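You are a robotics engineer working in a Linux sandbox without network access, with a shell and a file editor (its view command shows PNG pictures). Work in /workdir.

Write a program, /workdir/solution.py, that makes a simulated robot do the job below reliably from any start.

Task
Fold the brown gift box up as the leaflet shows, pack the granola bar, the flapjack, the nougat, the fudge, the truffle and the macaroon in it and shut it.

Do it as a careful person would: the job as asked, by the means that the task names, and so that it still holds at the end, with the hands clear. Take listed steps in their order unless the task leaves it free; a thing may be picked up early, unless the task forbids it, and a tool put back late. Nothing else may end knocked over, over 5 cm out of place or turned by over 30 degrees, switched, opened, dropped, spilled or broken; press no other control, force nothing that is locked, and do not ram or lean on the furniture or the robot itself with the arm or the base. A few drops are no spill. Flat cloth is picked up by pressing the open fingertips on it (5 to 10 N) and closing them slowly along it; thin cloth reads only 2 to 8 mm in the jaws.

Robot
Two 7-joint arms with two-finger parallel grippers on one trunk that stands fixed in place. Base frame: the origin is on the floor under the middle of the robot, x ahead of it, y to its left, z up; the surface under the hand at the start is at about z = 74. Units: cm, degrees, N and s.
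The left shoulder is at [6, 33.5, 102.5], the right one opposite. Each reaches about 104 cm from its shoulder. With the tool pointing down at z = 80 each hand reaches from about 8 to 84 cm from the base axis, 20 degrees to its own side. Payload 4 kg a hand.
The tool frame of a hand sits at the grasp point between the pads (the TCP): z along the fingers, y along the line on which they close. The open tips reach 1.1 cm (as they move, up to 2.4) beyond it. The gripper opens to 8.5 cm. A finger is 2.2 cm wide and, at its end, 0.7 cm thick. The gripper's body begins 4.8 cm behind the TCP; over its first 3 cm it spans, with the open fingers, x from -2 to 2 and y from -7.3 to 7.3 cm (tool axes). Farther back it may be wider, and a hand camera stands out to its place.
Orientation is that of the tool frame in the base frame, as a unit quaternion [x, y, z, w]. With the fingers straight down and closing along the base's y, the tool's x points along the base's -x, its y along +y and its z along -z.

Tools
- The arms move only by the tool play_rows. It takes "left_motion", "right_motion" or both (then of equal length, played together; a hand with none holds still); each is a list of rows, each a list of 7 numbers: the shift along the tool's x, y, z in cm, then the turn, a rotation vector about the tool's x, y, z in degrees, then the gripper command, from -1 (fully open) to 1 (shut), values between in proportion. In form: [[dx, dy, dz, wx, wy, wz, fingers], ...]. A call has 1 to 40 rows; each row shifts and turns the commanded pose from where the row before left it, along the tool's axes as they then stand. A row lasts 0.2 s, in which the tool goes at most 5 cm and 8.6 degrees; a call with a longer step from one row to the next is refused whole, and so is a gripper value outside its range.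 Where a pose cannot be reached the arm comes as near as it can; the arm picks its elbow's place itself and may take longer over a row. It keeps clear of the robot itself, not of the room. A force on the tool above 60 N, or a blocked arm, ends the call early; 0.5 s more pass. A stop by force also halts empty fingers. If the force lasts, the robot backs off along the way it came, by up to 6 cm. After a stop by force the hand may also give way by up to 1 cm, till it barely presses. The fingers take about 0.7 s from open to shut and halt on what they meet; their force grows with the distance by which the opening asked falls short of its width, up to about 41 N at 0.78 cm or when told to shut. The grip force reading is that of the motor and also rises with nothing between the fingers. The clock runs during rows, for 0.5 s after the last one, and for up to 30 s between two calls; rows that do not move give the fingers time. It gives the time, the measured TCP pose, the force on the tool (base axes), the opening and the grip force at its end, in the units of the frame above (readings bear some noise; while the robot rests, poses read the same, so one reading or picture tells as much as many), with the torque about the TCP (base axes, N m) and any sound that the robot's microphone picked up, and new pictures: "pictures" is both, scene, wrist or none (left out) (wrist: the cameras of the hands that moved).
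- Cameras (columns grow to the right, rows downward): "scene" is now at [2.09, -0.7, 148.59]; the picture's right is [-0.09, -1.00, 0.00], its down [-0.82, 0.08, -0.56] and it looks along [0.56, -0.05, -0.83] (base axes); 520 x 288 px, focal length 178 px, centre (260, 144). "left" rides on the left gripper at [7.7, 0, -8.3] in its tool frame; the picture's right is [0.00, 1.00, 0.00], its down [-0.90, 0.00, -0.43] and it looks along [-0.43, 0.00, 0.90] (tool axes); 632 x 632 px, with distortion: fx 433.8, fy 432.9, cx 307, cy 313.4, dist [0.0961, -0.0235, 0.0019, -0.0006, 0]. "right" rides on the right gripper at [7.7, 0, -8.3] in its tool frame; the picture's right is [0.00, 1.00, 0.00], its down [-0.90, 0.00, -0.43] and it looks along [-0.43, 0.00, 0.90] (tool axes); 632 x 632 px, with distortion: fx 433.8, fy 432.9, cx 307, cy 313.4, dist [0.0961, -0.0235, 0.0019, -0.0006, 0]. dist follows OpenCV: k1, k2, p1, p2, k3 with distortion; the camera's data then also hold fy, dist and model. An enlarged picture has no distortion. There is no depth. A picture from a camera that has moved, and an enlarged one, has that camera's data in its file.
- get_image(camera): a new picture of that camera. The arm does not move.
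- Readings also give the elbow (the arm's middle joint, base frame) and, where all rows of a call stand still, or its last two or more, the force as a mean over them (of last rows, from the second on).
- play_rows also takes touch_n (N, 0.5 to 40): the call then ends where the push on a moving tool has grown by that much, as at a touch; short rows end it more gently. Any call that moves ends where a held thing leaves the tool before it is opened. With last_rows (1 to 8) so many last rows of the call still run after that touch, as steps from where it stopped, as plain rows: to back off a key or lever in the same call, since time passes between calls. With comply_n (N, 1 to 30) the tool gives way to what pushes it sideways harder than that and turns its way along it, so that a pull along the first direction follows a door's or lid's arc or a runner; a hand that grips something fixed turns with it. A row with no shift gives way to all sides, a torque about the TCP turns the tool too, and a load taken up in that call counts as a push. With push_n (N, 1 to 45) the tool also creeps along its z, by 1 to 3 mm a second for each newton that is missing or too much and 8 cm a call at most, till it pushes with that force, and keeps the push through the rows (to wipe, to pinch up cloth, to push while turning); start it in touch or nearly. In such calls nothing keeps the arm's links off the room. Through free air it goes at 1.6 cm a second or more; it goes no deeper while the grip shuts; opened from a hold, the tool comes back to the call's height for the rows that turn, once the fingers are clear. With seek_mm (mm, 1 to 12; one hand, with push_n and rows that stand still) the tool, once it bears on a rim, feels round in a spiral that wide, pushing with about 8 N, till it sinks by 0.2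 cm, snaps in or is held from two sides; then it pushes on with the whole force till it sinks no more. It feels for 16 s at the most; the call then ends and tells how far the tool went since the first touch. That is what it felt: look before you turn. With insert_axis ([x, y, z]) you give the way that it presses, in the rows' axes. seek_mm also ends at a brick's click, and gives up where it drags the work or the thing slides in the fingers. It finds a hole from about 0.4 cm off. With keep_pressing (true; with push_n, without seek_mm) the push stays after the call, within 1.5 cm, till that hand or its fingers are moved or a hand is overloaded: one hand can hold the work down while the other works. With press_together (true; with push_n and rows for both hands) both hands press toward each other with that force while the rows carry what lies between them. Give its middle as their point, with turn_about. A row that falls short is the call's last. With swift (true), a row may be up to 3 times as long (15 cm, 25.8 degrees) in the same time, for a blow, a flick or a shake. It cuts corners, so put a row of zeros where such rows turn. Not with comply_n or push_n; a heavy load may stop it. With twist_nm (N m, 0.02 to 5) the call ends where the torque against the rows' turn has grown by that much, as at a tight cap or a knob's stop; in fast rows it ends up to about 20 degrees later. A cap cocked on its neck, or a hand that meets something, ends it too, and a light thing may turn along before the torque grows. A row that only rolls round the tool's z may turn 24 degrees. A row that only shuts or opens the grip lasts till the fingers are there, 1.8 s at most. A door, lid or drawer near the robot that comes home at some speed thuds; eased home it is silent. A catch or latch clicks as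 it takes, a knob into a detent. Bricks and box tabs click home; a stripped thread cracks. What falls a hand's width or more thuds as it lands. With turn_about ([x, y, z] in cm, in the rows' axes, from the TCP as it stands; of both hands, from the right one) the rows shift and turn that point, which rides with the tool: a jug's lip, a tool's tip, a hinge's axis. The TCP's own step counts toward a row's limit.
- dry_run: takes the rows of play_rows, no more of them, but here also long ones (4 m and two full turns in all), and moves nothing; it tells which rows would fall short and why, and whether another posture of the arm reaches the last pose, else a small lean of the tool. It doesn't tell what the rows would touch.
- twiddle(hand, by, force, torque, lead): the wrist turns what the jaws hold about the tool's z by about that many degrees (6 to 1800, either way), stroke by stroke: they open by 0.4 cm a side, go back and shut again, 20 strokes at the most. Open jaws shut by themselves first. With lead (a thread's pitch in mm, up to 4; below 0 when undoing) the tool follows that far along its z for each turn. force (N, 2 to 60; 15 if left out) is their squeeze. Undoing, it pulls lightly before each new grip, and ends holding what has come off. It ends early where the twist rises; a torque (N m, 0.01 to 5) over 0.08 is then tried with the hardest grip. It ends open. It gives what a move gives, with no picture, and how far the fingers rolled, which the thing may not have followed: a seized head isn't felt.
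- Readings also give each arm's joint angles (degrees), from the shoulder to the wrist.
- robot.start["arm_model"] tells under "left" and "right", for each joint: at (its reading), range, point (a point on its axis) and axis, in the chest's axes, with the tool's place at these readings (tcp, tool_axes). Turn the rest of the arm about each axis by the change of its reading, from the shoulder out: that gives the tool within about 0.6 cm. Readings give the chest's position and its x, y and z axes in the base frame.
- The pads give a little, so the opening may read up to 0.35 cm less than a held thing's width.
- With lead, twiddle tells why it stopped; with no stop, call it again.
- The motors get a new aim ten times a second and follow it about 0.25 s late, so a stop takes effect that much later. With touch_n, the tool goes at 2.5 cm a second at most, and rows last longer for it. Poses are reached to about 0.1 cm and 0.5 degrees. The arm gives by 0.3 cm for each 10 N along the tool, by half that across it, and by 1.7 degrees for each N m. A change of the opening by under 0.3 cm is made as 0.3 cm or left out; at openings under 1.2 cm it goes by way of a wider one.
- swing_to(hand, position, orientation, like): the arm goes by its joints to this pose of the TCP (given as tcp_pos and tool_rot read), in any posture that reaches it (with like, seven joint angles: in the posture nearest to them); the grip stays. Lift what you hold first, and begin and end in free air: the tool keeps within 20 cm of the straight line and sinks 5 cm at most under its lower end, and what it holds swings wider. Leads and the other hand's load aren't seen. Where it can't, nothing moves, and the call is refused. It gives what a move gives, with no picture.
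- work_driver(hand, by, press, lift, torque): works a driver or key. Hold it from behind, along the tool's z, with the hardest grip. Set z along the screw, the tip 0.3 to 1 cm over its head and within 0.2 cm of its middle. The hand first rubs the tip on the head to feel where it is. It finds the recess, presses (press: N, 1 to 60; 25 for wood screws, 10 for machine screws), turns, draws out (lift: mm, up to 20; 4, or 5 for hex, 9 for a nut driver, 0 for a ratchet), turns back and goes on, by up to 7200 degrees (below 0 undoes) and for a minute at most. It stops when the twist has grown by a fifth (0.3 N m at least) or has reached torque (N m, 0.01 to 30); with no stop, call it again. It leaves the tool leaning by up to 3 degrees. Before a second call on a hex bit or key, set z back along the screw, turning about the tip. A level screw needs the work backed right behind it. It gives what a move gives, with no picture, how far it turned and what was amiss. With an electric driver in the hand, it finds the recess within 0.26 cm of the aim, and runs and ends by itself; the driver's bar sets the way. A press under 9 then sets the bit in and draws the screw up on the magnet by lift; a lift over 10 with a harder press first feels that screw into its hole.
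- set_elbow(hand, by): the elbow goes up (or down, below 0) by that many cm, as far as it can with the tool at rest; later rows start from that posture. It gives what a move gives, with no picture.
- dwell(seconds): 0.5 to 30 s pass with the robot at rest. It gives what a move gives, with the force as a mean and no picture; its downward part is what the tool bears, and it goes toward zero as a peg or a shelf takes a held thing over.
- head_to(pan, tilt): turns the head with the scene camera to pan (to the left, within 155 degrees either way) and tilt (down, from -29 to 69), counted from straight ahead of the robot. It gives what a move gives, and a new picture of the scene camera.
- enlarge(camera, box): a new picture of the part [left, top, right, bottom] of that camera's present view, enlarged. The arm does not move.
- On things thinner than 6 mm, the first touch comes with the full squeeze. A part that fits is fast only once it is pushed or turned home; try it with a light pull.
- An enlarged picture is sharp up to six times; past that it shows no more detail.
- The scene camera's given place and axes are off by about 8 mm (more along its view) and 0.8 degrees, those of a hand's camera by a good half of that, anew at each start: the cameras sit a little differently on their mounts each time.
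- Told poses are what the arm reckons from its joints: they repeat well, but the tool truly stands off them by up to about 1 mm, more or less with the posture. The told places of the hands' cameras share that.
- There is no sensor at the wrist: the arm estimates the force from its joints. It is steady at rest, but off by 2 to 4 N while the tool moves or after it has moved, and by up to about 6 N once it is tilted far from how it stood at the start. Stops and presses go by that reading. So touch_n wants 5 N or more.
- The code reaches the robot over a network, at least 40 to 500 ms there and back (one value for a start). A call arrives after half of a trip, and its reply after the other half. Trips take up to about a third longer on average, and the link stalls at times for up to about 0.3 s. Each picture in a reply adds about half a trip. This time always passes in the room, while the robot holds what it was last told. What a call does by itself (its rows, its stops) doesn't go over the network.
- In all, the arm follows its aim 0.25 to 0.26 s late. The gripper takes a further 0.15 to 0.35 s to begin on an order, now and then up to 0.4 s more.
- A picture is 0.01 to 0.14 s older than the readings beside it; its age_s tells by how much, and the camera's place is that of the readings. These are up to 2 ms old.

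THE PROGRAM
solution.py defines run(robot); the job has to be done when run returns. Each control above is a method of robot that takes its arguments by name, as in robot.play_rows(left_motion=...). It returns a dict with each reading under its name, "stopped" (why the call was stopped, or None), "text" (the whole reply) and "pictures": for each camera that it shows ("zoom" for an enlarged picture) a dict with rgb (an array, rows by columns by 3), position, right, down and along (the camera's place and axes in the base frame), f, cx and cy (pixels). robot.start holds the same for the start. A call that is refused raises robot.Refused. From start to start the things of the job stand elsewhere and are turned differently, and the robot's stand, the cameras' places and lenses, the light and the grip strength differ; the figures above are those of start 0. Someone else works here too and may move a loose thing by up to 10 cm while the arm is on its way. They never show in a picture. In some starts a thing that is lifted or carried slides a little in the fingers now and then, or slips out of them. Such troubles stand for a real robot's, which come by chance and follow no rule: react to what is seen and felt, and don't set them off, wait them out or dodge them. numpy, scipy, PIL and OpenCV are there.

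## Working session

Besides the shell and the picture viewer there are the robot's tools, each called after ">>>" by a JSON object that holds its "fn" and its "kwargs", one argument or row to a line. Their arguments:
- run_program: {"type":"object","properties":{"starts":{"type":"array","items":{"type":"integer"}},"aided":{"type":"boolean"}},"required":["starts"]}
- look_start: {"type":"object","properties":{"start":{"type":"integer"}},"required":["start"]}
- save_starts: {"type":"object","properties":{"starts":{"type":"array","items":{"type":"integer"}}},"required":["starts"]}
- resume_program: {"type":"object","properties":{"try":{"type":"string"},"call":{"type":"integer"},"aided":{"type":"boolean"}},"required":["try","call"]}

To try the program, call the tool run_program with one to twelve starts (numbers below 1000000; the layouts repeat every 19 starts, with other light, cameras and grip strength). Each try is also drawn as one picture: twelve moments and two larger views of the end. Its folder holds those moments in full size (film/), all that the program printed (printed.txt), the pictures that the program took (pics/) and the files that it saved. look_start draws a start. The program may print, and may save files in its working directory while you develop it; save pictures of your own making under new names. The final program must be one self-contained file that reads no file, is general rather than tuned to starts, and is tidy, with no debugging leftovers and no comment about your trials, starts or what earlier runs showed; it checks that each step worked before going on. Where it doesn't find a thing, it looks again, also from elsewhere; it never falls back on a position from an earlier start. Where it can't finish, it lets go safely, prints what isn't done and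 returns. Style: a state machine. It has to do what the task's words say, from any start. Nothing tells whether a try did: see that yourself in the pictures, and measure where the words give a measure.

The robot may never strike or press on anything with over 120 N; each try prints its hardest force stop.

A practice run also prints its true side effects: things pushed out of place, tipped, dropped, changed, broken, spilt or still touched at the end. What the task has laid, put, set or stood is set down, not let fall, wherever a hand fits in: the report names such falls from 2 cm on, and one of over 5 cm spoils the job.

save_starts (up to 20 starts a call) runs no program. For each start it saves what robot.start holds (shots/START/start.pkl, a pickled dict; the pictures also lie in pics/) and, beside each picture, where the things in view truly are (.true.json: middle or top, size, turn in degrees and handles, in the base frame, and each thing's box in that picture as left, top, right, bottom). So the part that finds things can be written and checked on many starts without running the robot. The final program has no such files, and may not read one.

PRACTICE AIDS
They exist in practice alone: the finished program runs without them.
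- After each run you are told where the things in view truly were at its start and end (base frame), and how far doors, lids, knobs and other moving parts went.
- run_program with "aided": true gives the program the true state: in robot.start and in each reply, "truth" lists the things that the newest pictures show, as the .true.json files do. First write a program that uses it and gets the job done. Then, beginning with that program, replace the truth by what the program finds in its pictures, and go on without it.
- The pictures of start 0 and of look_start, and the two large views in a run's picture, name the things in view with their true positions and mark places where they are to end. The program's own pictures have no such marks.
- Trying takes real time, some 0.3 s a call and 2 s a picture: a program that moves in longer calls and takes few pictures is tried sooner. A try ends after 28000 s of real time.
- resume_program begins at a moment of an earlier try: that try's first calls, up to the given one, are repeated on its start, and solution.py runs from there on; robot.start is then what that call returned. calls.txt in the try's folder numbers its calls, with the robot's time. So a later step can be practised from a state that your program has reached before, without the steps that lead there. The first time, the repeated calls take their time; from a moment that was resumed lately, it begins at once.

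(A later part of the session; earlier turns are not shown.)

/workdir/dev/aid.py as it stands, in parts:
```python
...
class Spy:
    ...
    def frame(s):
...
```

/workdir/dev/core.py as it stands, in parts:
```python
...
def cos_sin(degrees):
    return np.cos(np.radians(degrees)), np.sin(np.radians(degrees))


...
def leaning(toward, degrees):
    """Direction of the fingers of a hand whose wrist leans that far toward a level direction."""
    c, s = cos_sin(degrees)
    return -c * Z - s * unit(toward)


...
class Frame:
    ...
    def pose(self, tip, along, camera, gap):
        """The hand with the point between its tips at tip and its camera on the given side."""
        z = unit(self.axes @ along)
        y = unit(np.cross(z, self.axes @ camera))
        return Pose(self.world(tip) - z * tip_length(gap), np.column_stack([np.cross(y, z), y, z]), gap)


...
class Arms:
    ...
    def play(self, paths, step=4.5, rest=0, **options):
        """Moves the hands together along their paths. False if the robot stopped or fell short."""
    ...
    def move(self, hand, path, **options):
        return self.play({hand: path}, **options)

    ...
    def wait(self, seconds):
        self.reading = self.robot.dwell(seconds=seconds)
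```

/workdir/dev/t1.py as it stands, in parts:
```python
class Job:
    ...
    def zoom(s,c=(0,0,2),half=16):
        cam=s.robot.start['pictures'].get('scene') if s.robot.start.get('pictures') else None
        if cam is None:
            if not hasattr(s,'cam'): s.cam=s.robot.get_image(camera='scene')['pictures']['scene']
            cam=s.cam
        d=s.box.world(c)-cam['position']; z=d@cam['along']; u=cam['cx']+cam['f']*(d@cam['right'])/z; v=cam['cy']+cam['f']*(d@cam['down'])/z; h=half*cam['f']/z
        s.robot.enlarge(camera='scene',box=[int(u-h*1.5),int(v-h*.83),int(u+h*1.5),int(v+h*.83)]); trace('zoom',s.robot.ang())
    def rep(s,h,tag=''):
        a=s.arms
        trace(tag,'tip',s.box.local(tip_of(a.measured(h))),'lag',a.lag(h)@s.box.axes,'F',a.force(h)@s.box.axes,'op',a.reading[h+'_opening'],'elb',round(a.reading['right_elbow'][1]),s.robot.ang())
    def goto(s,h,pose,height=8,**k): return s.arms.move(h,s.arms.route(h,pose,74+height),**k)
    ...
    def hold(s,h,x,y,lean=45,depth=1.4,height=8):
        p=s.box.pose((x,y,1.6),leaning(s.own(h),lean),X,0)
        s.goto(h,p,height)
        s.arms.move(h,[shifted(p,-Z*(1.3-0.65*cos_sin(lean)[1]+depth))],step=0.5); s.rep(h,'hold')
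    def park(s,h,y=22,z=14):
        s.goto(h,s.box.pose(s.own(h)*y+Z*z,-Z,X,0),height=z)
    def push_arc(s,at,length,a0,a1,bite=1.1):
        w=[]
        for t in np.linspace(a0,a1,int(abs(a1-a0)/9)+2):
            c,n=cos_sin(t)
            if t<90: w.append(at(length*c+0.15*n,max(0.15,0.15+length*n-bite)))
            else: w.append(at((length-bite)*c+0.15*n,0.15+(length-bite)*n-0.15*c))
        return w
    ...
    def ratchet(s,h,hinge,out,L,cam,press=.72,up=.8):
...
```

```bash
cd /workdir && dev/pr 220 | sed -E 's/ (fw|iw|lfe|rfe|ls|rs|wt)=[0-9]+//g'; d=runs/$(ls runs | tail -1); dev/mont 2 1 $d/pics/*zoom.png
```

```text
== /workdir/runs/026_start9
STOP None ['left'] [(array([-0.01,  0.49, -1.09]), [26.4, 24.7, 0.3, 116.4, 0.8, 39.8, -29.5], [21.99, 25.68, 140.7])]
hold tip [-1.86  1.57  0.18] lag [0.14 0.06 1.88] F [-7.77 -8.89 38.  ] op 0.0 elb -15 #4 t=222 rbe=87 box [39.9, -3.1, 74.1] 2.0 0
edge tip [13.27 19.11  0.  ] lag [ 0.49 -0.04  0.2 ] F [7.13 0.61 3.2 ] op 0.0 elb -15 #6 t=227 rbe=87 box [39.9, -3.1, 74.1] 2.0 0
lift tip [13.18 19.06  1.89] lag [0.39 0.06 0.03] F [ 6.72  0.43 -1.6 ] op 0.0 elb -15 #7 t=229 bw=7 l=3 rbe=87 box [39.9, -3.1, 74.1] 3.0 0
lift tip [12.66 18.11  4.58] lag [-0.1  -0.03 -0.02] F [ 0.05  1.1  -1.4 ] op 0.0 elb -15 #8 t=231 rbe=87 box [39.9, -3.0, 74.1] 3.0 0
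lift tip [12.63 15.9   7.71] lag [-0.13 -0.05 -0.02] F [0.24 0.89 0.6 ] op 0.0 elb -15 #9 t=233 rbe=87 box [39.9, -3.0, 74.1] 3.0 0
lift tip [12.6  10.93 10.51] lag [-0.16 -0.08 -0.07] F [-0.64  1.43 -2.6 ] op 0.0 elb -15 #10 t=235 rbe=87 box [39.9, -3.0, 74.1] 3.0 0
lift tip [12.58  7.48 10.8 ] lag [-0.18 -0.11 -0.13] F [-1.09  0.24 -2.  ] op 0.0 elb -15 #11 t=237 rbe=87 box [39.9, -3.0, 74.1] 3.0 0
zoom #13 t=237 lbe=88 rbe=87 box [39.9, -3.0, 74.1] 3.0 0
lower tip [12.69 18.74  2.74] lag [-0.07 -0.04 -0.06] F [-1.07  0.64 -1.  ] op 0.0 elb -15 #14 t=240 lbe=88 rbe=87 box [39.9, -3.0, 74.1] 3.0 0
off tip [14.75 18.7   2.76] lag [-0.05 -0.09 -0.09] F [ 0.33  0.69 -0.6 ] op 0.0 elb -15 #15 t=242 lbe=88 rbe=87 box [39.9, -3.0, 74.1] 3.0 0
zoom #16 t=242 lbe=88 rbe=87 box [39.9, -3.0, 74.1] 3.0 0
down tip [ 0.01 25.45  1.57] lag [ 0.01  0.04 -0.02] F [ 0.85  1.27 -0.7 ] op 0.0 elb -15 #18 t=249 lbe=88 rbe=87 box [40.0, -3.0, 74.1] 3.0 0
hold tip [ 0.02 25.44  0.62] lag [0.02 0.05 1.45] F [ 3.38  4.27 39.  ] op 0.0 elb -15 #19 t=250 lbe=88 rbe=87 box [40.0, -3.0, 74.1] 3.0 0
let go tip [ 0.08  6.01 14.05] lag [ 0.08 -0.    0.05] F [-0.03 -0.8  -0.4 ] op 0.0 elb -18 #21 t=262 lbe=88 rbe=87 box [40.0, -3.0, 74.1] 3.0 0
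zoom #22 t=262 lbe=88 rbe=87 box [40.0, -3.0, 74.1] 3.0 0
edge tip [13.53 21.76 -0.01] lag [ 0.37 -0.03  0.19] F [ 4.16 -1.17 -0.7 ] op 3.96 elb -4 #24 t=268 lbe=88 rbe=87 box [40.0, -3.0, 74.2] 3.0 0
B in tip [13.38 21.88  0.15] lag [ 0.64 -0.15  0.01] F [ 8.03  0.57 -3.2 ] op 3.99 elb -4 #25 t=272 lbe=88 rbe=87 rlw=10 box [39.9, -3.0, 74.2] 2.0 0
over tip [ 7.1  21.86  2.46] lag [ 0.15 -0.04  0.29] F [ 0.48 -2.92  4.  ] op 4.03 elb -5 #27 t=283 lbe=88 rbe=87 rlw=135 box [39.8, -3.1, 74.2] 2.0 0
rest tip [11.96 21.88  5.09] lag [ 0.06 -0.03  0.1 ] F [-1.28  0.55  1.6 ] op 3.99 elb -5 #28 t=285 lbe=88 rbe=87 rlw=79 box [39.8, -3.1, 74.2] 2.0 0
edge tip [-13.57  22.08  -0.  ] lag [-0.41  0.06  0.2 ] F [-7.86 -1.38  2.9 ] op 3.99 elb -3 #30 t=291 lbe=88 rbe=87 rlw=79 box [39.8, -3.1, 74.2] 2.0 0
B in tip [-13.53  21.79   0.04] lag [-0.74  0.02 -0.11] F [-11.14  -0.84  -1.  ] op 3.96 elb -4 #31 t=295 lbe=88 llw=9 rbe=87 rlw=79 box [39.9, -3.1, 74.2] 2.0 0
over tip [-7.01 21.99  2.43] lag [-0.02  0.08  0.25] F [-1.28  0.55  1.3 ] op 3.99 elb -5 #33 t=306 lbe=88 llw=138 rbe=87 rlw=79 box [39.9, -3.1, 74.2] 2.0 0
rest tip [-11.9   21.96   5.09] lag [0.03 0.06 0.09] F [ 0.2  -0.01 -0.8 ] op 3.99 elb -6 #34 t=308 lbe=88 llw=81 rbe=87 rlw=79 box [39.9, -3.1, 74.2] 2.0 0
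hold tip [ 0.16 16.53  0.2 ] lag [0.15 0.02 1.4 ] F [-4.19 -7.03 21.8 ] op 0.0 elb -7 #36 t=313 lbe=88 llw=81 rbe=87 rlw=79 box [39.9, -3.1, 74.1] 2.0 0
edge tip [ 0.3  33.7   0.03] lag [0.17 0.48 0.23] F [-0.05 10.91  7.9 ] op 4.03 elb -7 #39 t=322 lbe=88 llw=81 rbe=87 rlw=79 box [39.9, -3.1, 74.2] 2.0 0
B in tip [-0.09 33.55  0.12] lag [ 0.03  0.64 -0.06] F [ 0.14 13.21 -1.2 ] op 3.96 elb -7 #40 t=326 lbe=88 llw=81 lf=9 rbe=87 rlw=79 box [40.0, -3.1, 74.2] 3.0 0
over tip [ 0.12 26.87  1.64] lag [0.12 0.05 0.06] F [0.57 1.58 1.7 ] op 4.03 elb -7 #42 t=338 lbe=88 llw=81 lf=148 rbe=87 rlw=79 box [40.0, -3.1, 74.2] 3.0 0
rest tip [ 0.1  32.07  5.03] lag [0.09 0.01 0.  ] F [ 0.55  1.18 -1.1 ] op 3.99 elb -7 #43 t=340 lbe=88 llw=81 lf=87 rbe=87 rlw=79 box [40.0, -3.1, 74.2] 3.0 0
let go tip [ 0.12  7.95 14.18] lag [ 0.12 -0.05  0.18] F [0.86 1.37 0.6 ] op 0.0 elb -17 #45 t=352 lbe=88 lf=87 rbe=87 box [40.0, -3.1, 74.2] 3.0 0
zoom #47 t=354 llw=81 lf=87 rlw=79 box [40.0, -3.1, 74.2] 3.0 0
```

View /workdir/tmp/a.png

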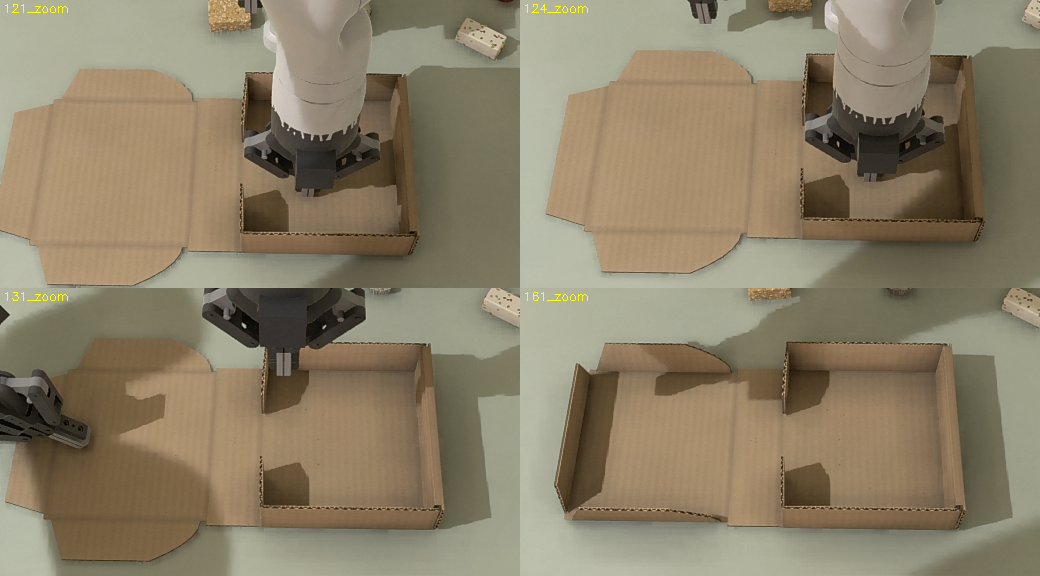

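```bash
cd /workdir
cat > dev/e12.py <<'E'
def lidpose(s,l,d=13.5,lean=0,bw=90):
    c,n=cos_sin(bw+l); cb,nb=cos_sin(bw)
    y=8.15+4.8*cb+d*c+.15*n; z=.15+4.8*nb+d*n-.15*c
    off=np.interp(bw+l-lean,[90,135],[1.25,.65])
    return s.box.pose((0,y+off*cos_sin(lean)[0],z-off*cos_sin(lean)[1]),leaning(Y,lean),X,0)
def run(robot):
    s=Job(robot); a=s.arms; h='left'; L=20.26
    s.hold('right',-2,-4.5,lean=0,depth=1.3); s.box=s.robot.frame()
    at=s.ratchet(h,Y*8.15,Y,L,1,press=.4,up=1.1)
    a.move(h,[at(L*cos_sin(t)[0]-np.interp(t,[20,45],[.4,.1]),L*cos_sin(t)[1]-np.interp(t,[40,80],[.8,1.6])) for t in np.linspace(4,90,26)],rest=1); s.rep(h,'back up')
    a.move(h,[lidpose(s,0),lidpose(s,10)]); a.wait(4); s.rep(h,'held'); s.zoom((0,4,8),14)
    a.move(h,[lidpose(s,0,bw=b) for b in (80,70,60,50,40)]); s.rep(h,'back')
    s.goto('right',s.box.pose((0,-10,2),-Z,X,0),8); a.move('right',[s.box.pose((0,-9.55,2),-Z,X,0)])
    a.move(h,[lidpose(s,0,bw=b) for b in (50,60,70,80,90)]); s.rep(h,'up')
    for l in (12,24,35):
        a.move(h,[lidpose(s,l)],step=1,rest=1); s.rep(h,f'shut {l}')
    s.zoom((0,2,8),13)
    a.move('right',[s.box.pose((0,-18,4),-Z,X,0)],step=1); s.rep(h,'free')
    for l in (42,50,58,66,72,76,80):
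        a.move(h,[lidpose(s,l)],step=1,rest=1); s.rep(h,f'shut {l}')
        if l in(50,72,80): s.zoom((0,0,5),11)
E
dev/mk dev/e12.py
```

```text
(no output)
```

>>> {"fn": "resume_program", "kwargs": {
  "try": "026_start9",
  "call": 121,
  "aided": true
}}

```text
start 9: the program ran to its end; ended at 411 s after 29 calls; force stops 0; side effects: gift box lid is still touched; gift box flap is still touched; picture: runs/027_start9/film.png
truly, at the start (base frame, cm): brown gift box middle [39.9, -2.8, 74.1], turned 2.0 degrees; granola bar middle [65.5, 21.9, 74.8], turned 134.0 degrees; brown gift box inside top [39.9, -2.6, 74.3], turned 2.0 degrees; flapjack middle [58.9, 7.9, 74.9], turned 7.0 degrees; nougat middle [57.1, -19.9, 75.0], turned 150.0 degrees; fudge middle [67.4, -6.0, 75.0], turned 7.0 degrees; truffle middle [64.5, -23.3, 75.1], turned 149.0 degrees; macaroon middle [60.0, -6.2, 75.1], turned 59.0 degrees; brown gift box back wall middle [39.6, 7.8, 74.1], turned to -0.0 degrees (shut 90.0, open 0.0); brown gift box lid middle [39.3, 17.8, 74.1], turned to 0.0 degrees (shut 90.0, open 0.0); brown gift box right lid wing middle [49.3, 18.4, 74.1], turned to 0.0 degrees (shut 90.0, open 0.0); brown gift box right back ear middle [50.6, 8.0, 74.1], turned to 0.0 degrees (shut 90.0, open 0.0); brown gift box inner wall middle [40.3, -18.8, 74.1], turned to 0.0 degrees (shut 90.0, open 0.0); brown gift box wall top middle [40.3, -16.1, 74.1], turned to -0.0 degrees (shut 90.0, open 0.0); brown gift box lid flap middle [39.0, 27.4, 74.1], turned to 0.0 degrees (shut 90.0, open 0.0); brown gift box left lid wing middle [29.2, 17.9, 74.1], turned to 0.0 degrees (shut 90.0, open 0.0)
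truly, at the end (base frame, cm): brown gift box middle [40.4, -11.5, 74.1], turned 2.0 degrees; granola bar middle [65.5, 21.9, 74.8], turned 134.0 degrees; brown gift box inside top [40.4, -11.4, 74.3], turned 2.0 degrees; flapjack middle [58.9, 7.9, 74.9], turned 7.0 degrees; nougat middle [57.1, -19.9, 75.0], turned 150.0 degrees; brown gift box lid middle [40.3, -8.6, 84.6], turned to 41.8 degrees (shut 90.0, open 0.0); brown gift box wall top middle [40.8, -19.4, 79.0], turned to 80.4 degrees (shut 90.0, open 0.0); brown gift box front wall middle [40.8, -19.7, 76.6], turned to 89.5 degrees (shut 90.0, open 0.0); brown gift box inner wall middle [40.7, -19.0, 76.7], turned to 98.6 degrees (shut 90.0, open 0.0); brown gift box left front ear middle [35.0, -19.6, 76.6], turned to 89.6 degrees (shut 90.0, open 0.0); brown gift box right front ear middle [46.5, -19.1, 76.6], turned to 89.7 degrees (shut 90.0, open 0.0); brown gift box lid flap middle [40.6, -15.3, 89.0], turned to 84.4 degrees (shut 90.0, open 0.0); brown gift box left lid wing middle [31.9, -10.5, 83.6], turned to 81.6 degrees (shut 90.0, open 0.0); brown gift box back wall middle [40.1, -3.4, 76.6], turned to 90.7 degrees (shut 90.0, open 0.0); brown gift box right back ear middle [46.1, -3.6, 76.6], turned to 93.1 degrees (shut 90.0, open 0.0); brown gift box left back ear middle [34.1, -4.1, 76.6], turned to 93.2 degrees (shut 90.0, open 0.0)
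truly, parts that move: brown gift box back wall turns from 90 (shut) to 0 (open) degrees: -0 at the start, -0 to 90.7 on the way, 90.7 at the end; brown gift box lid turns from 90 (shut) to 0 (open) degrees: 0 at the start, -0.4 to 41.9 on the way, 41.8 at the end; brown gift box right lid wing turns from 90 (shut) to 0 (open) degrees: 0 at the start, 0 to 0 on the way, 0 at the end; brown gift box right back ear turns from 90 (shut) to 0 (open) degrees: 0 at the start, 0 to 93.1 on the way, 93.1 at the end; brown gift box inner wall turns from 90 (shut) to 0 (open) degrees: 0 at the start, 0 to 98.6 on the way, 98.6 at the end; brown gift box wall top turns from 90 (shut) to 0 (open) degrees: -0 at the start, -0 to 80.5 on the way, 80.4 at the end; brown gift box lid flap turns from 90 (shut) to 0 (open) degrees: 0 at the start, -0.2 to 148.1 on the way, 84.4 at the end; brown gift box left lid wing turns from 90 (shut) to 0 (open) degrees: 0 at the start, 0 to 138.3 on the way, 81.6 at the end
```

```bash
cd /workdir && dev/pr 220 | sed -E 's/ (fw|iw|lfe|rfe|wt)=[0-9]+//g'; d=runs/$(ls runs | tail -1); dev/mont 2 1 $d/pics/*zoom.png
```

```text
== /workdir/runs/027_start9
hold tip [-2.04 -4.44  0.19] lag [-0.05  0.07  1.19] F [-5.3  -4.26 26.6 ] op 0.0 elb -18 #2 t=357 ls=89 lf=87 rbe=87 rs=89 box [40.0, -3.1, 74.1] 3.0 0
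edge tip [ 0.15 29.73  0.04] lag [0.03 0.37 0.24] F [1.36 7.85 7.  ] op 4.03 elb -18 #4 t=363 llw=81 ls=89 lf=94 rs=89 box [40.0, -3.1, 74.1] 3.0 0
B in tip [-0.25 29.68  0.12] lag [-0.12  0.43 -0.07] F [ 0.23  9.4  -0.2 ] op 3.99 elb -18 #5 t=367 llw=81 ls=89 l=3 lf=98 rs=89 box [40.0, -3.1, 74.1] 3.0 0
back up tip [ 0.02  9.08 18.71] lag [ 0.02 -0.06  0.01] F [ 0.04  0.8  -1.1 ] op 3.99 elb -18 #6 t=373 llw=81 ls=89 l=11 lf=88 rs=89 box [40.0, -3.1, 74.1] 3.0 0
held tip [ 0.02  7.08 18.35] lag [0.01 0.01 0.08] F [-1.55  1.17  0.1 ] op 0.0 elb -18 #8 t=381 llw=81 ls=89 l=9 lf=88 rs=89 box [40.0, -3.1, 74.1] 3.0 0
zoom #10 t=381 bw=90 llw=81 ls=89 l=9 lf=88 rs=89 box [40.0, -3.1, 74.1] 3.0 0
back tip [-0.04 23.57 11.83] lag [-0.04  0.05  0.03] F [-0.45  1.12 -1.5 ] op 0.0 elb -18 #11 t=385 lbe=88 llw=81 ls=89 lf=88 rs=89 box [40.0, -3.1, 74.1] 3.0 0
up tip [ 0.03  9.58 18.51] lag [0.04 0.03 0.06] F [0.01 0.3  0.4 ] op 0.0 elb -22 #14 t=391 bw=85 llw=81 ls=89 l=6 lf=88 rs=89 box [40.0, -2.8, 74.3] 2.0 1
shut 12 tip [ 0.07  6.63 18.28] lag [0.08 0.05 0.09] F [-1.92  1.79 -1.6 ] op 0.0 elb -22 #15 t=392 bw=90 llw=81 ls=89 l=10 lf=88 rs=89 box [40.0, -2.8, 74.4] 3.0 2
shut 24 tip [ 0.04  3.83 17.36] lag [0.05 0.1  0.02] F [-0.43  1.62 -0.6 ] op 0.0 elb -22 #16 t=394 bw=90 llw=81 ls=89 l=22 lf=88 rs=89 box [40.0, -2.8, 74.4] 3.0 2
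shut 35 tip [ 0.02  1.38 16.15] lag [0.03 0.06 0.06] F [ 0.01  0.3  -0.9 ] op 0.0 elb -22 #17 t=396 bw=90 llw=81 ls=89 l=33 lf=88 rs=89 box [40.0, -2.7, 74.5] 3.0 2
zoom #18 t=396 llw=81 ls=89 l=33 lf=88 rs=89 box [40.0, -2.7, 74.5] 3.0 2
free tip [ 0.03  1.39 16.17] lag [0.04 0.08 0.08] F [ 0.1 -0.  -0.7] op 0.0 elb -28 #19 t=399 bw=90 llw=81 l=29 lf=88 rbe=90 box [40.1, -4.3, 74.2] 3.0 0
shut 42 tip [ 0.02 -0.05 15.13] lag [0.03 0.02 0.05] F [-1.24  1.46 -0.2 ] op 0.0 elb -28 #20 t=401 bw=90 lbe=90 llw=81 l=26 lf=88 box [40.2, -7.2, 74.2] 3.0 0
shut 50 tip [ 0.04 -1.4  13.78] lag [0.04 0.04 0.04] F [-0.59  0.13 -1.  ] op 0.0 elb -28 #21 t=402 bw=90 llw=81 ls=89 l=26 lf=88 box [40.3, -9.4, 74.2] 3.0 0
zoom #22 t=402 bw=90 llw=81 ls=89 l=25 lf=88 rs=89 box [40.3, -9.4, 74.2] 3.0 0
shut 58 tip [ 0.04 -2.47 12.22] lag [ 0.05  0.1  -0.01] F [-0.78  0.54 -0.5 ] op 0.0 elb -28 #23 t=404 bw=90 lbe=90 llw=81 l=27 lf=88 rbe=90 box [40.4, -11.1, 74.1] 2.0 0
shut 66 tip [-0.   -3.29 10.63] lag [0.01 0.18 0.05] F [0.42 0.48 0.8 ] op 0.0 elb -28 #24 t=406 bw=90 lbe=90 llw=81 l=34 lf=88 rbe=90 box [40.4, -11.5, 74.1] 2.0 0
shut 72 tip [ 0.07 -3.76  9.8 ] lag [0.08 0.24 0.54] F [-2.14  7.91 11.1 ] op 0.0 elb -28 #25 t=407 bw=90 lbe=90 llw=81 l=40 lf=87 rbe=90 box [40.4, -11.5, 74.1] 2.0 0
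zoom #26 t=407 bw=90 lbe=90 llw=81 l=40 lf=87 rbe=90 box [40.4, -11.5, 74.1] 2.0 0
shut 76 tip [ 0.07 -3.9   9.71] lag [0.07 0.37 1.35] F [-3.66 14.18 25.6 ] op 0.0 elb -28 #27 t=409 bw=91 lbe=90 llw=81 l=42 lf=85 rbe=90 box [40.4, -11.5, 74.1] 2.0 0
shut 80 tip [ 0.11 -3.97  9.65] lag [0.12 0.52 2.21] F [-8.19 20.19 40.4 ] op 0.0 elb -29 #28 t=411 bw=91 lbe=92 llw=82 l=42 lf=84 rbe=92 box [40.4, -11.5, 74.1] 2.0 0
zoom #29 t=411 bw=91 lbe=93 llw=82 l=42 lf=84 rbe=93 box [40.4, -11.5, 74.1] 2.0 0
```

View /workdir/tmp/a.png

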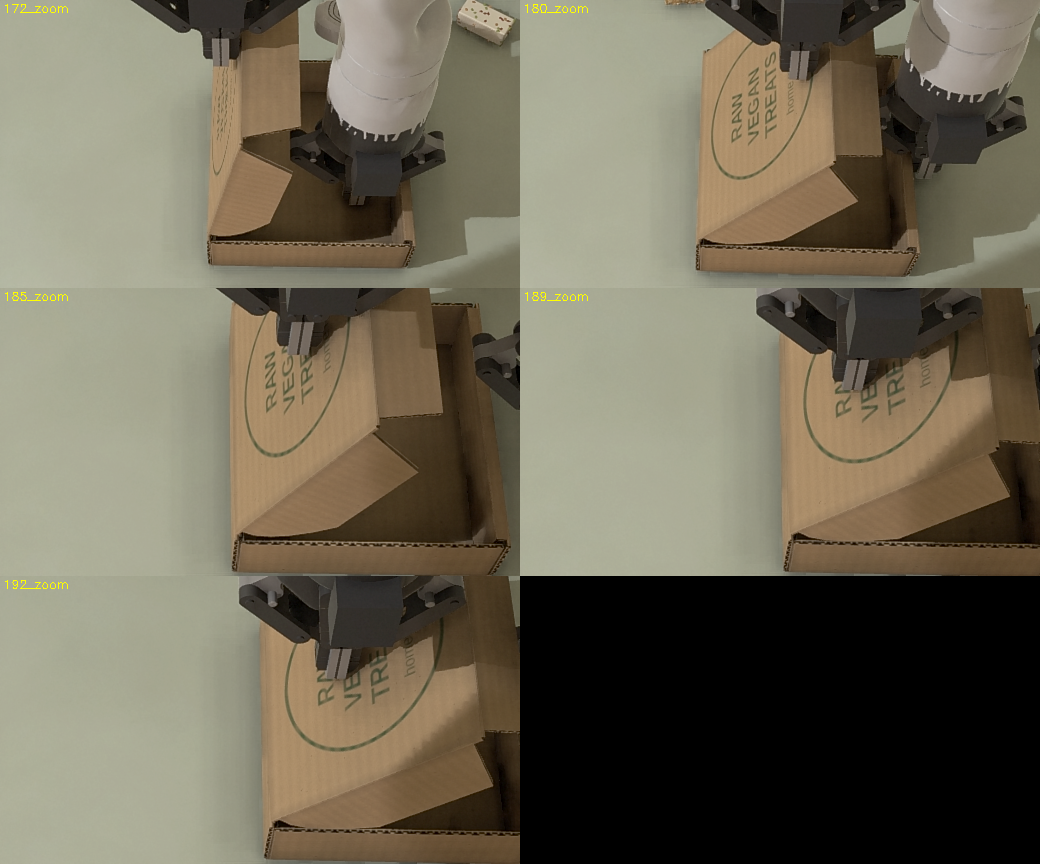

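```bash
cd /workdir
cat > dev/e12.py <<'E'
def lidpose(s,l,d=13.5,lean=0,bw=90):
    c,n=cos_sin(bw+l); cb,nb=cos_sin(bw)
    y=8.15+4.8*cb+d*c+.15*n; z=.15+4.8*nb+d*n-.15*c
    off=np.interp(bw+l-lean,[90,135],[1.25,.65])
    return s.box.pose((0,y+off*cos_sin(lean)[0],z-off*cos_sin(lean)[1]),leaning(Y,lean),X,0)
def back(s,y,z,lean=0):
    c,n=cos_sin(lean)
    return s.box.pose((0,y-5.5*c,z-5.5*n),leaning(-Y,lean),X,8.5)
def more(s,h,hinge,out,L,cam,T):
    at=lambda r,z: s.box.pose(hinge+out*(r+1.1)+Z*z,-Z,out*cam,4.)
    s.goto(h,at(1.8,3),7); s.arms.move(h,s.push_arc(at,L,80,T,bite=.9)); s.arms.wait(6); s.rep(h,'over')
    s.arms.move(h,s.push_arc(at,L,T,60,bite=.9)[::2]+[at(2.6,L+1)]); s.rep(h,'rest')
def run(robot):
    s=Job(robot); a=s.arms; h='left'; L=20.26
    s.hold('left',0,25.4); s.box=s.robot.frame()
    for sg in (1,-1): more(s,'right',X*sg*8.2+Y*21.9,X*sg,4.,sg,163)
    s.park('right',0,9); s.park('left',32,9)
    s.hold('right',-2,-4.5,lean=0,depth=1.3); s.box=s.robot.frame()
    at=s.ratchet(h,Y*8.15,Y,L,1,press=.4,up=1.1)
    a.move(h,[at(L*cos_sin(t)[0]-np.interp(t,[20,45],[.4,.1]),L*cos_sin(t)[1]-np.interp(t,[40,80],[.8,1.6])) for t in np.linspace(4,90,26)],rest=1); s.rep(h,'back up')
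    a.move(h,[lidpose(s,0),lidpose(s,10)]); a.wait(4); s.rep(h,'held')
    a.move(h,[lidpose(s,0,bw=b) for b in (80,70,60,50,40)]); s.rep(h,'back')
    s.goto('right',s.box.pose((0,-14,9),-Z,X,0),8); a.move('right',[back(s,-9,7,10)],rest=3); a.move('right',[back(s,-9,2,10),back(s,-8.3,2,10)])
    a.move(h,[lidpose(s,0,d=d,bw=b) for b,d in ((50,13.5),(60,13.5),(70,13),(80,12.3),(90,11.5))]); s.rep(h,'up')
    for l in (20,35,42,49,56):
        a.move(h,[lidpose(s,l,11.5)],step=1,rest=1); s.rep(h,f'shut {l}')
    s.zoom((0,-1,8),13)
    a.move('right',[back(s,-10.5,3,10),back(s,-10.5,6.4,10)],step=1); s.rep(h,'free')
    a.move(h,[lidpose(s,64,11.5),lidpose(s,72,11.5)],step=1,rest=1); s.rep(h,'72'); s.zoom((0,-3,6),10)
    a.move('right',[back(s,-6.8,6.4,10)],step=.5,rest=1); s.rep('right','tuck'); s.zoom((0,-3,6),10)
    a.play({h:[lidpose(s,78,11.5)],'right':[back(s,-7.2,5.6,10)]},step=.4,rest=1); s.rep(h,'78')
    a.move('right',[back(s,-14,7,0)]); s.rep(h,'78')
    for l in (84,88,90,93):
        a.move(h,[lidpose(s,l,11.5)],step=.5,rest=1); s.rep(h,f'shut {l}')
    a.wait(8); a.move(h,[lidpose(s,80,11.5)],step=.5,rest=2); s.rep(h,'off'); s.park(h,20,22); a.wait(10); s.zoom((0,0,5),11)
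E
dev/mk dev/e12.py
```

```text
(no output)
```

>>> {"fn": "resume_program", "kwargs": {
  "try": "026_start9",
  "call": 121,
  "aided": true
}}

```text
start 9: the program ran to its end; ended at 487 s after 48 calls; force stops 0; side effects: none; picture: runs/028_start9/film.png
truly, at the start (base frame, cm): brown gift box middle [39.9, -2.8, 74.1], turned 2.0 degrees; granola bar middle [65.5, 21.9, 74.8], turned 134.0 degrees; brown gift box inside top [39.9, -2.6, 74.3], turned 2.0 degrees; flapjack middle [58.9, 7.9, 74.9], turned 7.0 degrees; nougat middle [57.1, -19.9, 75.0], turned 150.0 degrees; fudge middle [67.4, -6.0, 75.0], turned 7.0 degrees; truffle middle [64.5, -23.3, 75.1], turned 149.0 degrees; macaroon middle [60.0, -6.2, 75.1], turned 59.0 degrees; brown gift box back wall middle [39.6, 7.8, 74.1], turned to -0.0 degrees (shut 90.0, open 0.0); brown gift box lid middle [39.3, 17.8, 74.1], turned to 0.0 degrees (shut 90.0, open 0.0); brown gift box right lid wing middle [49.3, 18.4, 74.1], turned to 0.0 degrees (shut 90.0, open 0.0); brown gift box right back ear middle [50.6, 8.0, 74.1], turned to 0.0 degrees (shut 90.0, open 0.0); brown gift box inner wall middle [40.3, -18.8, 74.1], turned to 0.0 degrees (shut 90.0, open 0.0); brown gift box wall top middle [40.3, -16.1, 74.1], turned to -0.0 degrees (shut 90.0, open 0.0); brown gift box lid flap middle [39.0, 27.4, 74.1], turned to 0.0 degrees (shut 90.0, open 0.0); brown gift box left lid wing middle [29.2, 17.9, 74.1], turned to 0.0 degrees (shut 90.0, open 0.0)
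truly, at the end (base frame, cm): brown gift box middle [39.8, -4.8, 74.1], turned 2.0 degrees; brown gift box inside top [39.8, -4.6, 74.3], turned 2.0 degrees; flapjack middle [58.9, 7.9, 74.9], turned 7.0 degrees; nougat middle [57.1, -19.9, 75.0], turned 150.0 degrees; fudge middle [67.4, -6.0, 75.0], turned 7.0 degrees; truffle middle [64.5, -23.3, 75.1], turned 149.0 degrees; macaroon middle [60.0, -6.2, 75.1], turned 59.0 degrees; brown gift box wall top middle [40.1, -12.6, 79.0], turned to 80.5 degrees (shut 90.0, open 0.0); brown gift box front wall middle [40.1, -13.0, 76.6], turned to 89.5 degrees (shut 90.0, open 0.0); brown gift box inner wall middle [40.1, -12.2, 76.7], turned to 98.6 degrees (shut 90.0, open 0.0); brown gift box left side middle [31.1, -5.1, 76.6], turned to 88.7 degrees (shut 90.0, open 0.0); brown gift box right side middle [48.5, -4.4, 76.6], turned to 88.7 degrees (shut 90.0, open 0.0); brown gift box left lid wing middle [31.0, 15.8, 76.0], turned to 95.3 degrees (shut 90.0, open 0.0); brown gift box right lid wing middle [47.1, 16.5, 76.0], turned to 93.6 degrees (shut 90.0, open 0.0); brown gift box lid middle [39.0, 15.8, 74.2], turned to -0.1 degrees (shut 90.0, open 0.0); brown gift box lid flap middle [38.6, 25.3, 75.0], turned to 24.1 degrees (shut 90.0, open 0.0)
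truly, parts that move: brown gift box back wall turns from 90 (shut) to 0 (open) degrees: -0 at the start, -0.5 to 0.2 on the way, 0.1 at the end; brown gift box lid turns from 90 (shut) to 0 (open) degrees: 0 at the start, -0.9 to 0 on the way, -0.1 at the end; brown gift box right lid wing turns from 90 (shut) to 0 (open) degrees: 0 at the start, 0 to 157.6 on the way, 93.6 at the end; brown gift box right back ear turns from 90 (shut) to 0 (open) degrees: 0 at the start, 0 to 86.9 on the way, 86.9 at the end; brown gift box inner wall turns from 90 (shut) to 0 (open) degrees: 0 at the start, 0 to 98.6 on the way, 98.6 at the end; brown gift box wall top turns from 90 (shut) to 0 (open) degrees: -0 at the start, -0 to 80.5 on the way, 80.5 at the end; brown gift box lid flap turns from 90 (shut) to 0 (open) degrees: 0 at the start, 0 to 87.3 on the way, 24.1 at the end; brown gift box left lid wing turns from 90 (shut) to 0 (open) degrees: 0 at the start, 0 to 160.2 on the way, 95.3 at the end
```

```bash
cd /workdir && dev/pr 220 | sed -E 's/ (fw|iw|lfe|rfe|wt)=[0-9]+//g'; d=runs/$(ls runs | tail -1); dev/mont 2 1 $d/pics/*zoom.png
```

```text
== /workdir/runs/028_start9
hold tip [-0.15 25.29  0.66] lag [-0.15 -0.09  1.28] F [-0.86  5.15 33.9 ] op 0.0 elb -17 #2 t=356 lbe=88 llw=81 ls=89 lf=22 rlw=79 rs=89 box [39.7, -5.0, 74.2] 2.0 1
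over tip [ 6.52 21.96  1.45] lag [0.12 0.05 0.25] F [ 2.69 -0.4   1.1 ] op 4.03 elb -6 #5 t=368 lbe=88 llw=81 ls=89 lf=22 rlw=158 rs=89 box [39.7, -5.1, 74.2] 2.0 0
rest tip [11.86 21.93  5.03] lag [-0.05  0.02  0.03] F [ 0.89 -0.23 -0.3 ] op 3.99 elb -6 #6 t=371 lbe=88 llw=81 ls=89 lf=22 rlw=94 rs=89 box [39.7, -5.1, 74.2] 2.0 0
over tip [-6.38 21.96  1.31] lag [-0.02  0.05  0.11] F [-1.26 -1.45  2.3 ] op 3.99 elb -5 #9 t=383 lbe=88 llw=160 ls=89 lf=22 rlw=94 rs=89 box [39.7, -5.1, 74.2] 2.0 0
rest tip [-11.9   22.     5.03] lag [-0.02  0.09  0.03] F [-0.06 -1.5   0.7 ] op 3.99 elb -7 #10 t=386 lbe=88 llw=95 ls=89 lf=22 rlw=94 rs=89 box [39.7, -5.1, 74.2] 2.0 0
hold tip [-2.05 -4.29  0.21] lag [-0.06  0.22  1.21] F [-5.2  -2.61 27.4 ] op 0.0 elb -19 #14 t=397 lbe=88 llw=95 ls=89 lf=43 rlw=94 rs=89 box [39.7, -4.9, 74.1] 2.0 0
edge tip [ 0.1  29.81  0.3 ] lag [-0.03  0.44  0.49] F [-1.35  9.66 12.8 ] op 4.09 elb -19 #16 t=404 lbe=88 llw=95 ls=89 rlw=94 rs=89 box [39.7, -4.9, 74.1] 2.0 0
B in tip [-0.21 29.3   0.45] lag [-0.09 -0.01  0.01] F [-1.29  0.35  0.4 ] op 3.99 elb -19 #17 t=407 lbe=88 llw=95 ls=89 lf=3 rlw=94 rs=89 box [39.7, -4.9, 74.1] 2.0 0
back up tip [-0.05  9.2  18.95] lag [-0.05 -0.01  0.  ] F [-1.08  0.54 -2.  ] op 3.99 elb -19 #18 t=414 lbe=88 llw=95 ls=89 lf=24 rlw=94 rs=89 box [39.8, -4.9, 74.1] 2.0 0
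held tip [-0.09  7.07 18.27] lag [-0.08 -0.01 -0.  ] F [-0.27  0.91  0.1 ] op 0.0 elb -19 #20 t=422 lbe=88 llw=95 ls=89 lf=24 rlw=94 rs=89 box [39.8, -4.9, 74.1] 2.0 0
back tip [-0.02 23.48 11.84] lag [-0.02 -0.04  0.04] F [-0.35  1.51 -0.1 ] op 0.0 elb -19 #21 t=425 lbe=88 llw=95 ls=89 lf=24 rlw=94 rs=89 box [39.8, -4.9, 74.1] 2.0 0
up tip [ 0.02  9.63 16.58] lag [0.03 0.07 0.13] F [-1.15  1.44 -1.3 ] op 0.0 elb -32 #25 t=433 lbe=88 llw=95 ls=89 lf=24 rlw=94 rs=89 box [39.8, -4.8, 74.1] 2.0 0
shut 20 tip [ 0.04  5.36 15.81] lag [0.04 0.02 0.  ] F [ 0.55  1.38 -0.1 ] op 0.0 elb -32 #26 t=435 lbe=88 llw=95 ls=89 lf=24 rlw=94 rs=89 box [39.8, -4.8, 74.1] 2.0 0
shut 35 tip [ 0.04  2.51 14.49] lag [0.04 0.05 0.03] F [ 1.05  1.46 -2.3 ] op 0.0 elb -32 #27 t=437 lbe=88 llw=95 ls=89 lf=24 rlw=94 rs=89 box [39.8, -4.8, 74.1] 2.0 0
shut 42 tip [ 0.03  1.3  13.57] lag [ 0.04  0.04 -0.03] F [0.22 0.59 1.3 ] op 0.0 elb -32 #28 t=439 lbe=88 llw=95 ls=89 lf=24 rlw=94 rs=89 box [39.8, -4.8, 74.1] 2.0 0
shut 49 tip [ 0.07  0.33 12.67] lag [0.07 0.11 0.06] F [-0.33 -0.89  1.2 ] op 0.0 elb -32 #29 t=440 lbe=88 llw=95 ls=89 lf=24 rlw=94 rs=89 box [39.8, -4.8, 74.1] 2.0 0
shut 56 tip [-0.02 -0.56 11.53] lag [-0.02  0.09  0.02] F [-1.38  0.65 -0.1 ] op 0.0 elb -32 #30 t=442 lbe=88 llw=95 ls=89 lf=24 rlw=94 rs=89 box [39.8, -4.8, 74.1] 2.0 0
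zoom #32 t=442 lbe=88 llw=95 ls=89 rbe=87 rs=89 box [39.8, -4.8, 74.1] 2.0 0
free tip [-0.01 -0.55 11.55] lag [-0.01  0.1   0.04] F [-1.47  0.75 -0.3 ] op 0.0 elb -34 #33 t=445 lbe=88 llw=95 ls=89 rbe=87 rs=89 box [39.8, -4.8, 74.1] 2.0 0
72 tip [ 0.06 -1.99  8.64] lag [ 0.07  0.09 -0.01] F [-0.29  0.21  0.2 ] op 0.0 elb -34 #34 t=447 lbe=88 llw=95 ls=89 rbe=87 rs=89 box [39.8, -4.8, 74.1] 2.0 0
zoom #35 t=447 lbe=88 llw=95 ls=89 rbe=87 rs=89 box [39.8, -4.8, 74.1] 2.0 0
tuck tip [ -0.07 -12.21   5.42] lag [-0.07 -0.   -0.03] F [ 0.02 -5.1  -1.1 ] op 8.51 elb -32 #36 t=450 lbe=88 ls=89 rbe=87 rlw=94 rs=89 box [39.8, -4.8, 74.1] 2.0 0
zoom #37 t=450 lbe=88 ls=89 rbe=87 rlw=94 rs=89 box [39.8, -4.8, 74.1] 2.0 0
78 tip [ 0.11 -2.15  7.68] lag [0.11 0.29 0.19] F [-0.92  4.94  3.7 ] op 0.0 elb -31 #38 t=453 lbe=88 ls=89 rbe=87 rlw=94 rs=89 box [39.8, -4.8, 74.1] 2.0 0
78 tip [ 0.05 -2.33  7.52] lag [0.06 0.08 0.03] F [-0.71 -0.17 -0.8 ] op 0.0 elb -30 #39 t=454 lbe=88 llw=95 ls=89 rbe=87 rs=89 box [39.8, -4.8, 74.1] 2.0 0
shut 84 tip [ 0.03 -2.5   6.29] lag [ 0.04  0.12 -0.01] F [-2.35 -1.32  1.5 ] op 0.0 elb -30 #40 t=456 lbe=88 llw=95 ls=89 rbe=87 rs=89 box [39.8, -4.8, 74.1] 2.0 0
shut 88 tip [ 0.04 -2.56  5.45] lag [ 0.05  0.12 -0.05] F [-1.22 -0.46 -1.5 ] op 0.0 elb -30 #41 t=458 lbe=88 llw=95 ls=89 rbe=87 rs=89 box [39.8, -4.8, 74.1] 2.0 0
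shut 90 tip [ 0.04 -2.59  5.08] lag [ 0.05  0.1  -0.02] F [-0.79  0.33  1.4 ] op 0.0 elb -30 #42 t=459 lbe=88 llw=95 ls=89 rbe=87 rs=89 box [39.8, -4.8, 74.1] 2.0 0
shut 93 tip [ 0.04 -2.6   4.48] lag [ 0.05  0.09 -0.02] F [-1.2   0.14  0.8 ] op 0.0 elb -30 #43 t=460 lbe=88 llw=95 ls=89 rbe=87 rs=89 box [39.8, -4.8, 74.1] 2.0 0
off tip [ 0.04 -2.44  7.11] lag [0.04 0.05 0.02] F [-0.51 -0.38 -2.2 ] op 0.0 elb -30 #45 t=472 lbe=88 llw=95 ls=89 rbe=87 rs=89 box [39.8, -4.8, 74.1] 2.0 0
zoom #48 t=487 llw=95 ls=89 lf=24 rbe=87 rlw=94 rs=89 box [39.8, -4.8, 74.1] 2.0 0
```

View /workdir/tmp/a.png

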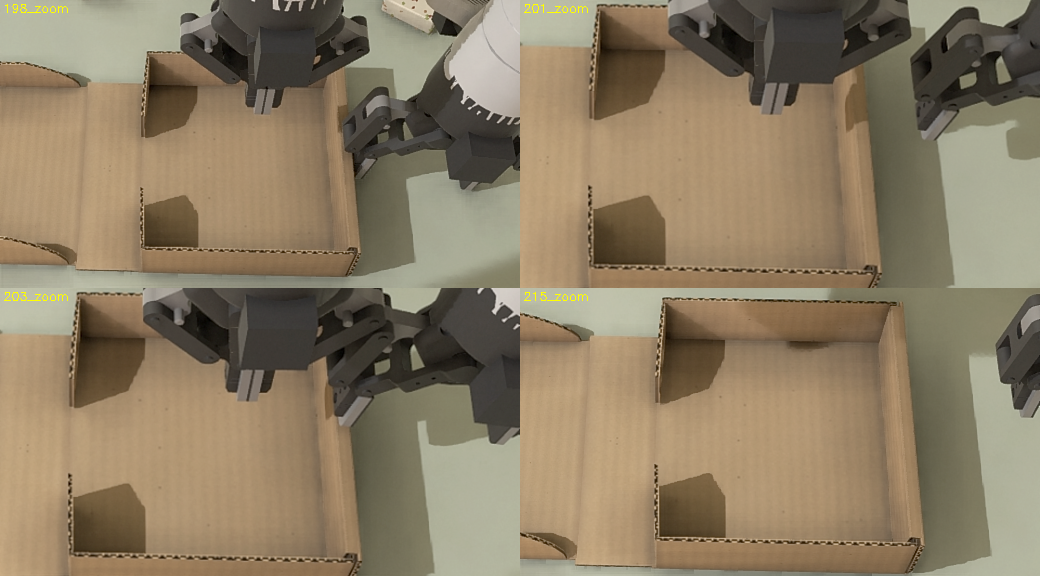

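```bash
cd /workdir
python - <<'E'
s=open('dev/e12.py').read()
s=s.replace('''    s.hold('left',0,25.4); s.box=s.robot.frame()
    for sg in (1,-1): more(s,'right',X*sg*8.2+Y*21.9,X*sg,4.,sg,163)
    s.park('right',0,9); s.park('left',32,9)
''','''    s.hold('right',0,11,lean=0,depth=1.7); s.box=s.robot.frame()
    for sg in (1,-1): more(s,'left',X*sg*8.2+Y*25,X*sg,4.,sg,161)
    s.park('left',32,9)
''')
s=s.replace("s.box.pose(hinge+out*(r+1.1)+Z*z,-Z,out*cam,4.)","s.box.pose(hinge+out*(r+1.1)+Z*z,-Z,out*cam,0.)")
s=s.replace("lidpose(s,64,11.5),lidpose(s,72,11.5)","lidpose(s,64,11.5,10),lidpose(s,72,11.5,20)").replace("lidpose(s,78,11.5)","lidpose(s,78,11.5,20)")
open('dev/e12.py','w').write(s)
E
dev/mk dev/e12.py
```

```text
(no output)
```

>>> {"fn": "resume_program", "kwargs": {
  "try": "026_start9",
  "call": 121,
  "aided": true
}}

```text
start 9: the program ran to its end; ended at 484 s after 47 calls; force stops 0; side effects: none; picture: runs/029_start9/film.png
truly, at the start (base frame, cm): brown gift box middle [39.9, -2.8, 74.1], turned 2.0 degrees; granola bar middle [65.5, 21.9, 74.8], turned 134.0 degrees; brown gift box inside top [39.9, -2.6, 74.3], turned 2.0 degrees; flapjack middle [58.9, 7.9, 74.9], turned 7.0 degrees; nougat middle [57.1, -19.9, 75.0], turned 150.0 degrees; fudge middle [67.4, -6.0, 75.0], turned 7.0 degrees; truffle middle [64.5, -23.3, 75.1], turned 149.0 degrees; macaroon middle [60.0, -6.2, 75.1], turned 59.0 degrees; brown gift box back wall middle [39.6, 7.8, 74.1], turned to -0.0 degrees (shut 90.0, open 0.0); brown gift box lid middle [39.3, 17.8, 74.1], turned to 0.0 degrees (shut 90.0, open 0.0); brown gift box right lid wing middle [49.3, 18.4, 74.1], turned to 0.0 degrees (shut 90.0, open 0.0); brown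 gift box right back ear middle [50.6, 8.0, 74.1], turned to 0.0 degrees (shut 90.0, open 0.0); brown gift box inner wall middle [40.3, -18.8, 74.1], turned to 0.0 degrees (shut 90.0, open 0.0); brown gift box wall top middle [40.3, -16.1, 74.1], turned to -0.0 degrees (shut 90.0, open 0.0); brown gift box lid flap middle [39.0, 27.4, 74.1], turned to 0.0 degrees (shut 90.0, open 0.0); brown gift box left lid wing middle [29.2, 17.9, 74.1], turned to 0.0 degrees (shut 90.0, open 0.0)
truly, at the end (base frame, cm): brown gift box middle [40.2, -4.0, 74.2], turned 1.0 degrees; flapjack middle [58.9, 7.9, 74.9], turned 7.0 degrees; nougat middle [57.1, -19.9, 75.0], turned 150.0 degrees; fudge middle [67.4, -6.0, 75.0], turned 7.0 degrees; truffle middle [64.5, -23.3, 75.1], turned 149.0 degrees; macaroon middle [60.0, -6.2, 75.1], turned 59.0 degrees; brown gift box wall top middle [40.4, -11.8, 79.0], turned to 80.4 degrees (shut 90.0, open 0.0); brown gift box front wall middle [40.4, -12.2, 76.6], turned to 89.5 degrees (shut 90.0, open 0.0); brown gift box lid flap middle [40.4, -10.8, 80.1], turned to 91.6 degrees (shut 90.0, open 0.0); brown gift box inner wall middle [40.4, -11.5, 76.7], turned to 98.6 degrees (shut 90.0, open 0.0); brown gift box lid middle [40.2, -3.0, 80.5], turned to 82.0 degrees (shut 90.0, open 0.0); brown gift box right lid wing middle [48.3, -3.5, 78.8], turned to 93.3 degrees (shut 90.0, open 0.0); brown gift box left lid wing middle [32.1, -3.9, 78.8], turned to 93.4 degrees (shut 90.0, open 0.0); brown gift box right side middle [48.9, -3.8, 76.6], turned to 89.4 degrees (shut 90.0, open 0.0); brown gift box left side middle [31.6, -4.2, 76.6], turned to 89.4 degrees (shut 90.0, open 0.0); brown gift box back wall middle [40.0, 4.3,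 76.6], turned to 86.3 degrees (shut 90.0, open 0.0)
truly, parts that move: brown gift box back wall turns from 90 (shut) to 0 (open) degrees: -0 at the start, -0 to 90.5 on the way, 86.3 at the end; brown gift box lid turns from 90 (shut) to 0 (open) degrees: 0 at the start, 0 to 92 on the way, 82 at the end; brown gift box right lid wing turns from 90 (shut) to 0 (open) degrees: 0 at the start, 0 to 157.3 on the way, 93.3 at the end; brown gift box right back ear turns from 90 (shut) to 0 (open) degrees: 0 at the start, 0 to 0 on the way, 0 at the end; brown gift box inner wall turns from 90 (shut) to 0 (open) degrees: 0 at the start, 0 to 98.6 on the way, 98.6 at the end; brown gift box wall top turns from 90 (shut) to 0 (open) degrees: -0 at the start, -0 to 80.5 on the way, 80.4 at the end; brown gift box lid flap turns from 90 (shut) to 0 (open) degrees: 0 at the start, 0 to 115.6 on the way, 91.6 at the end; brown gift box left lid wing turns from 90 (shut) to 0 (open) degrees: 0 at the start, 0 to 157.2 on the way, 93.4 at the end
```

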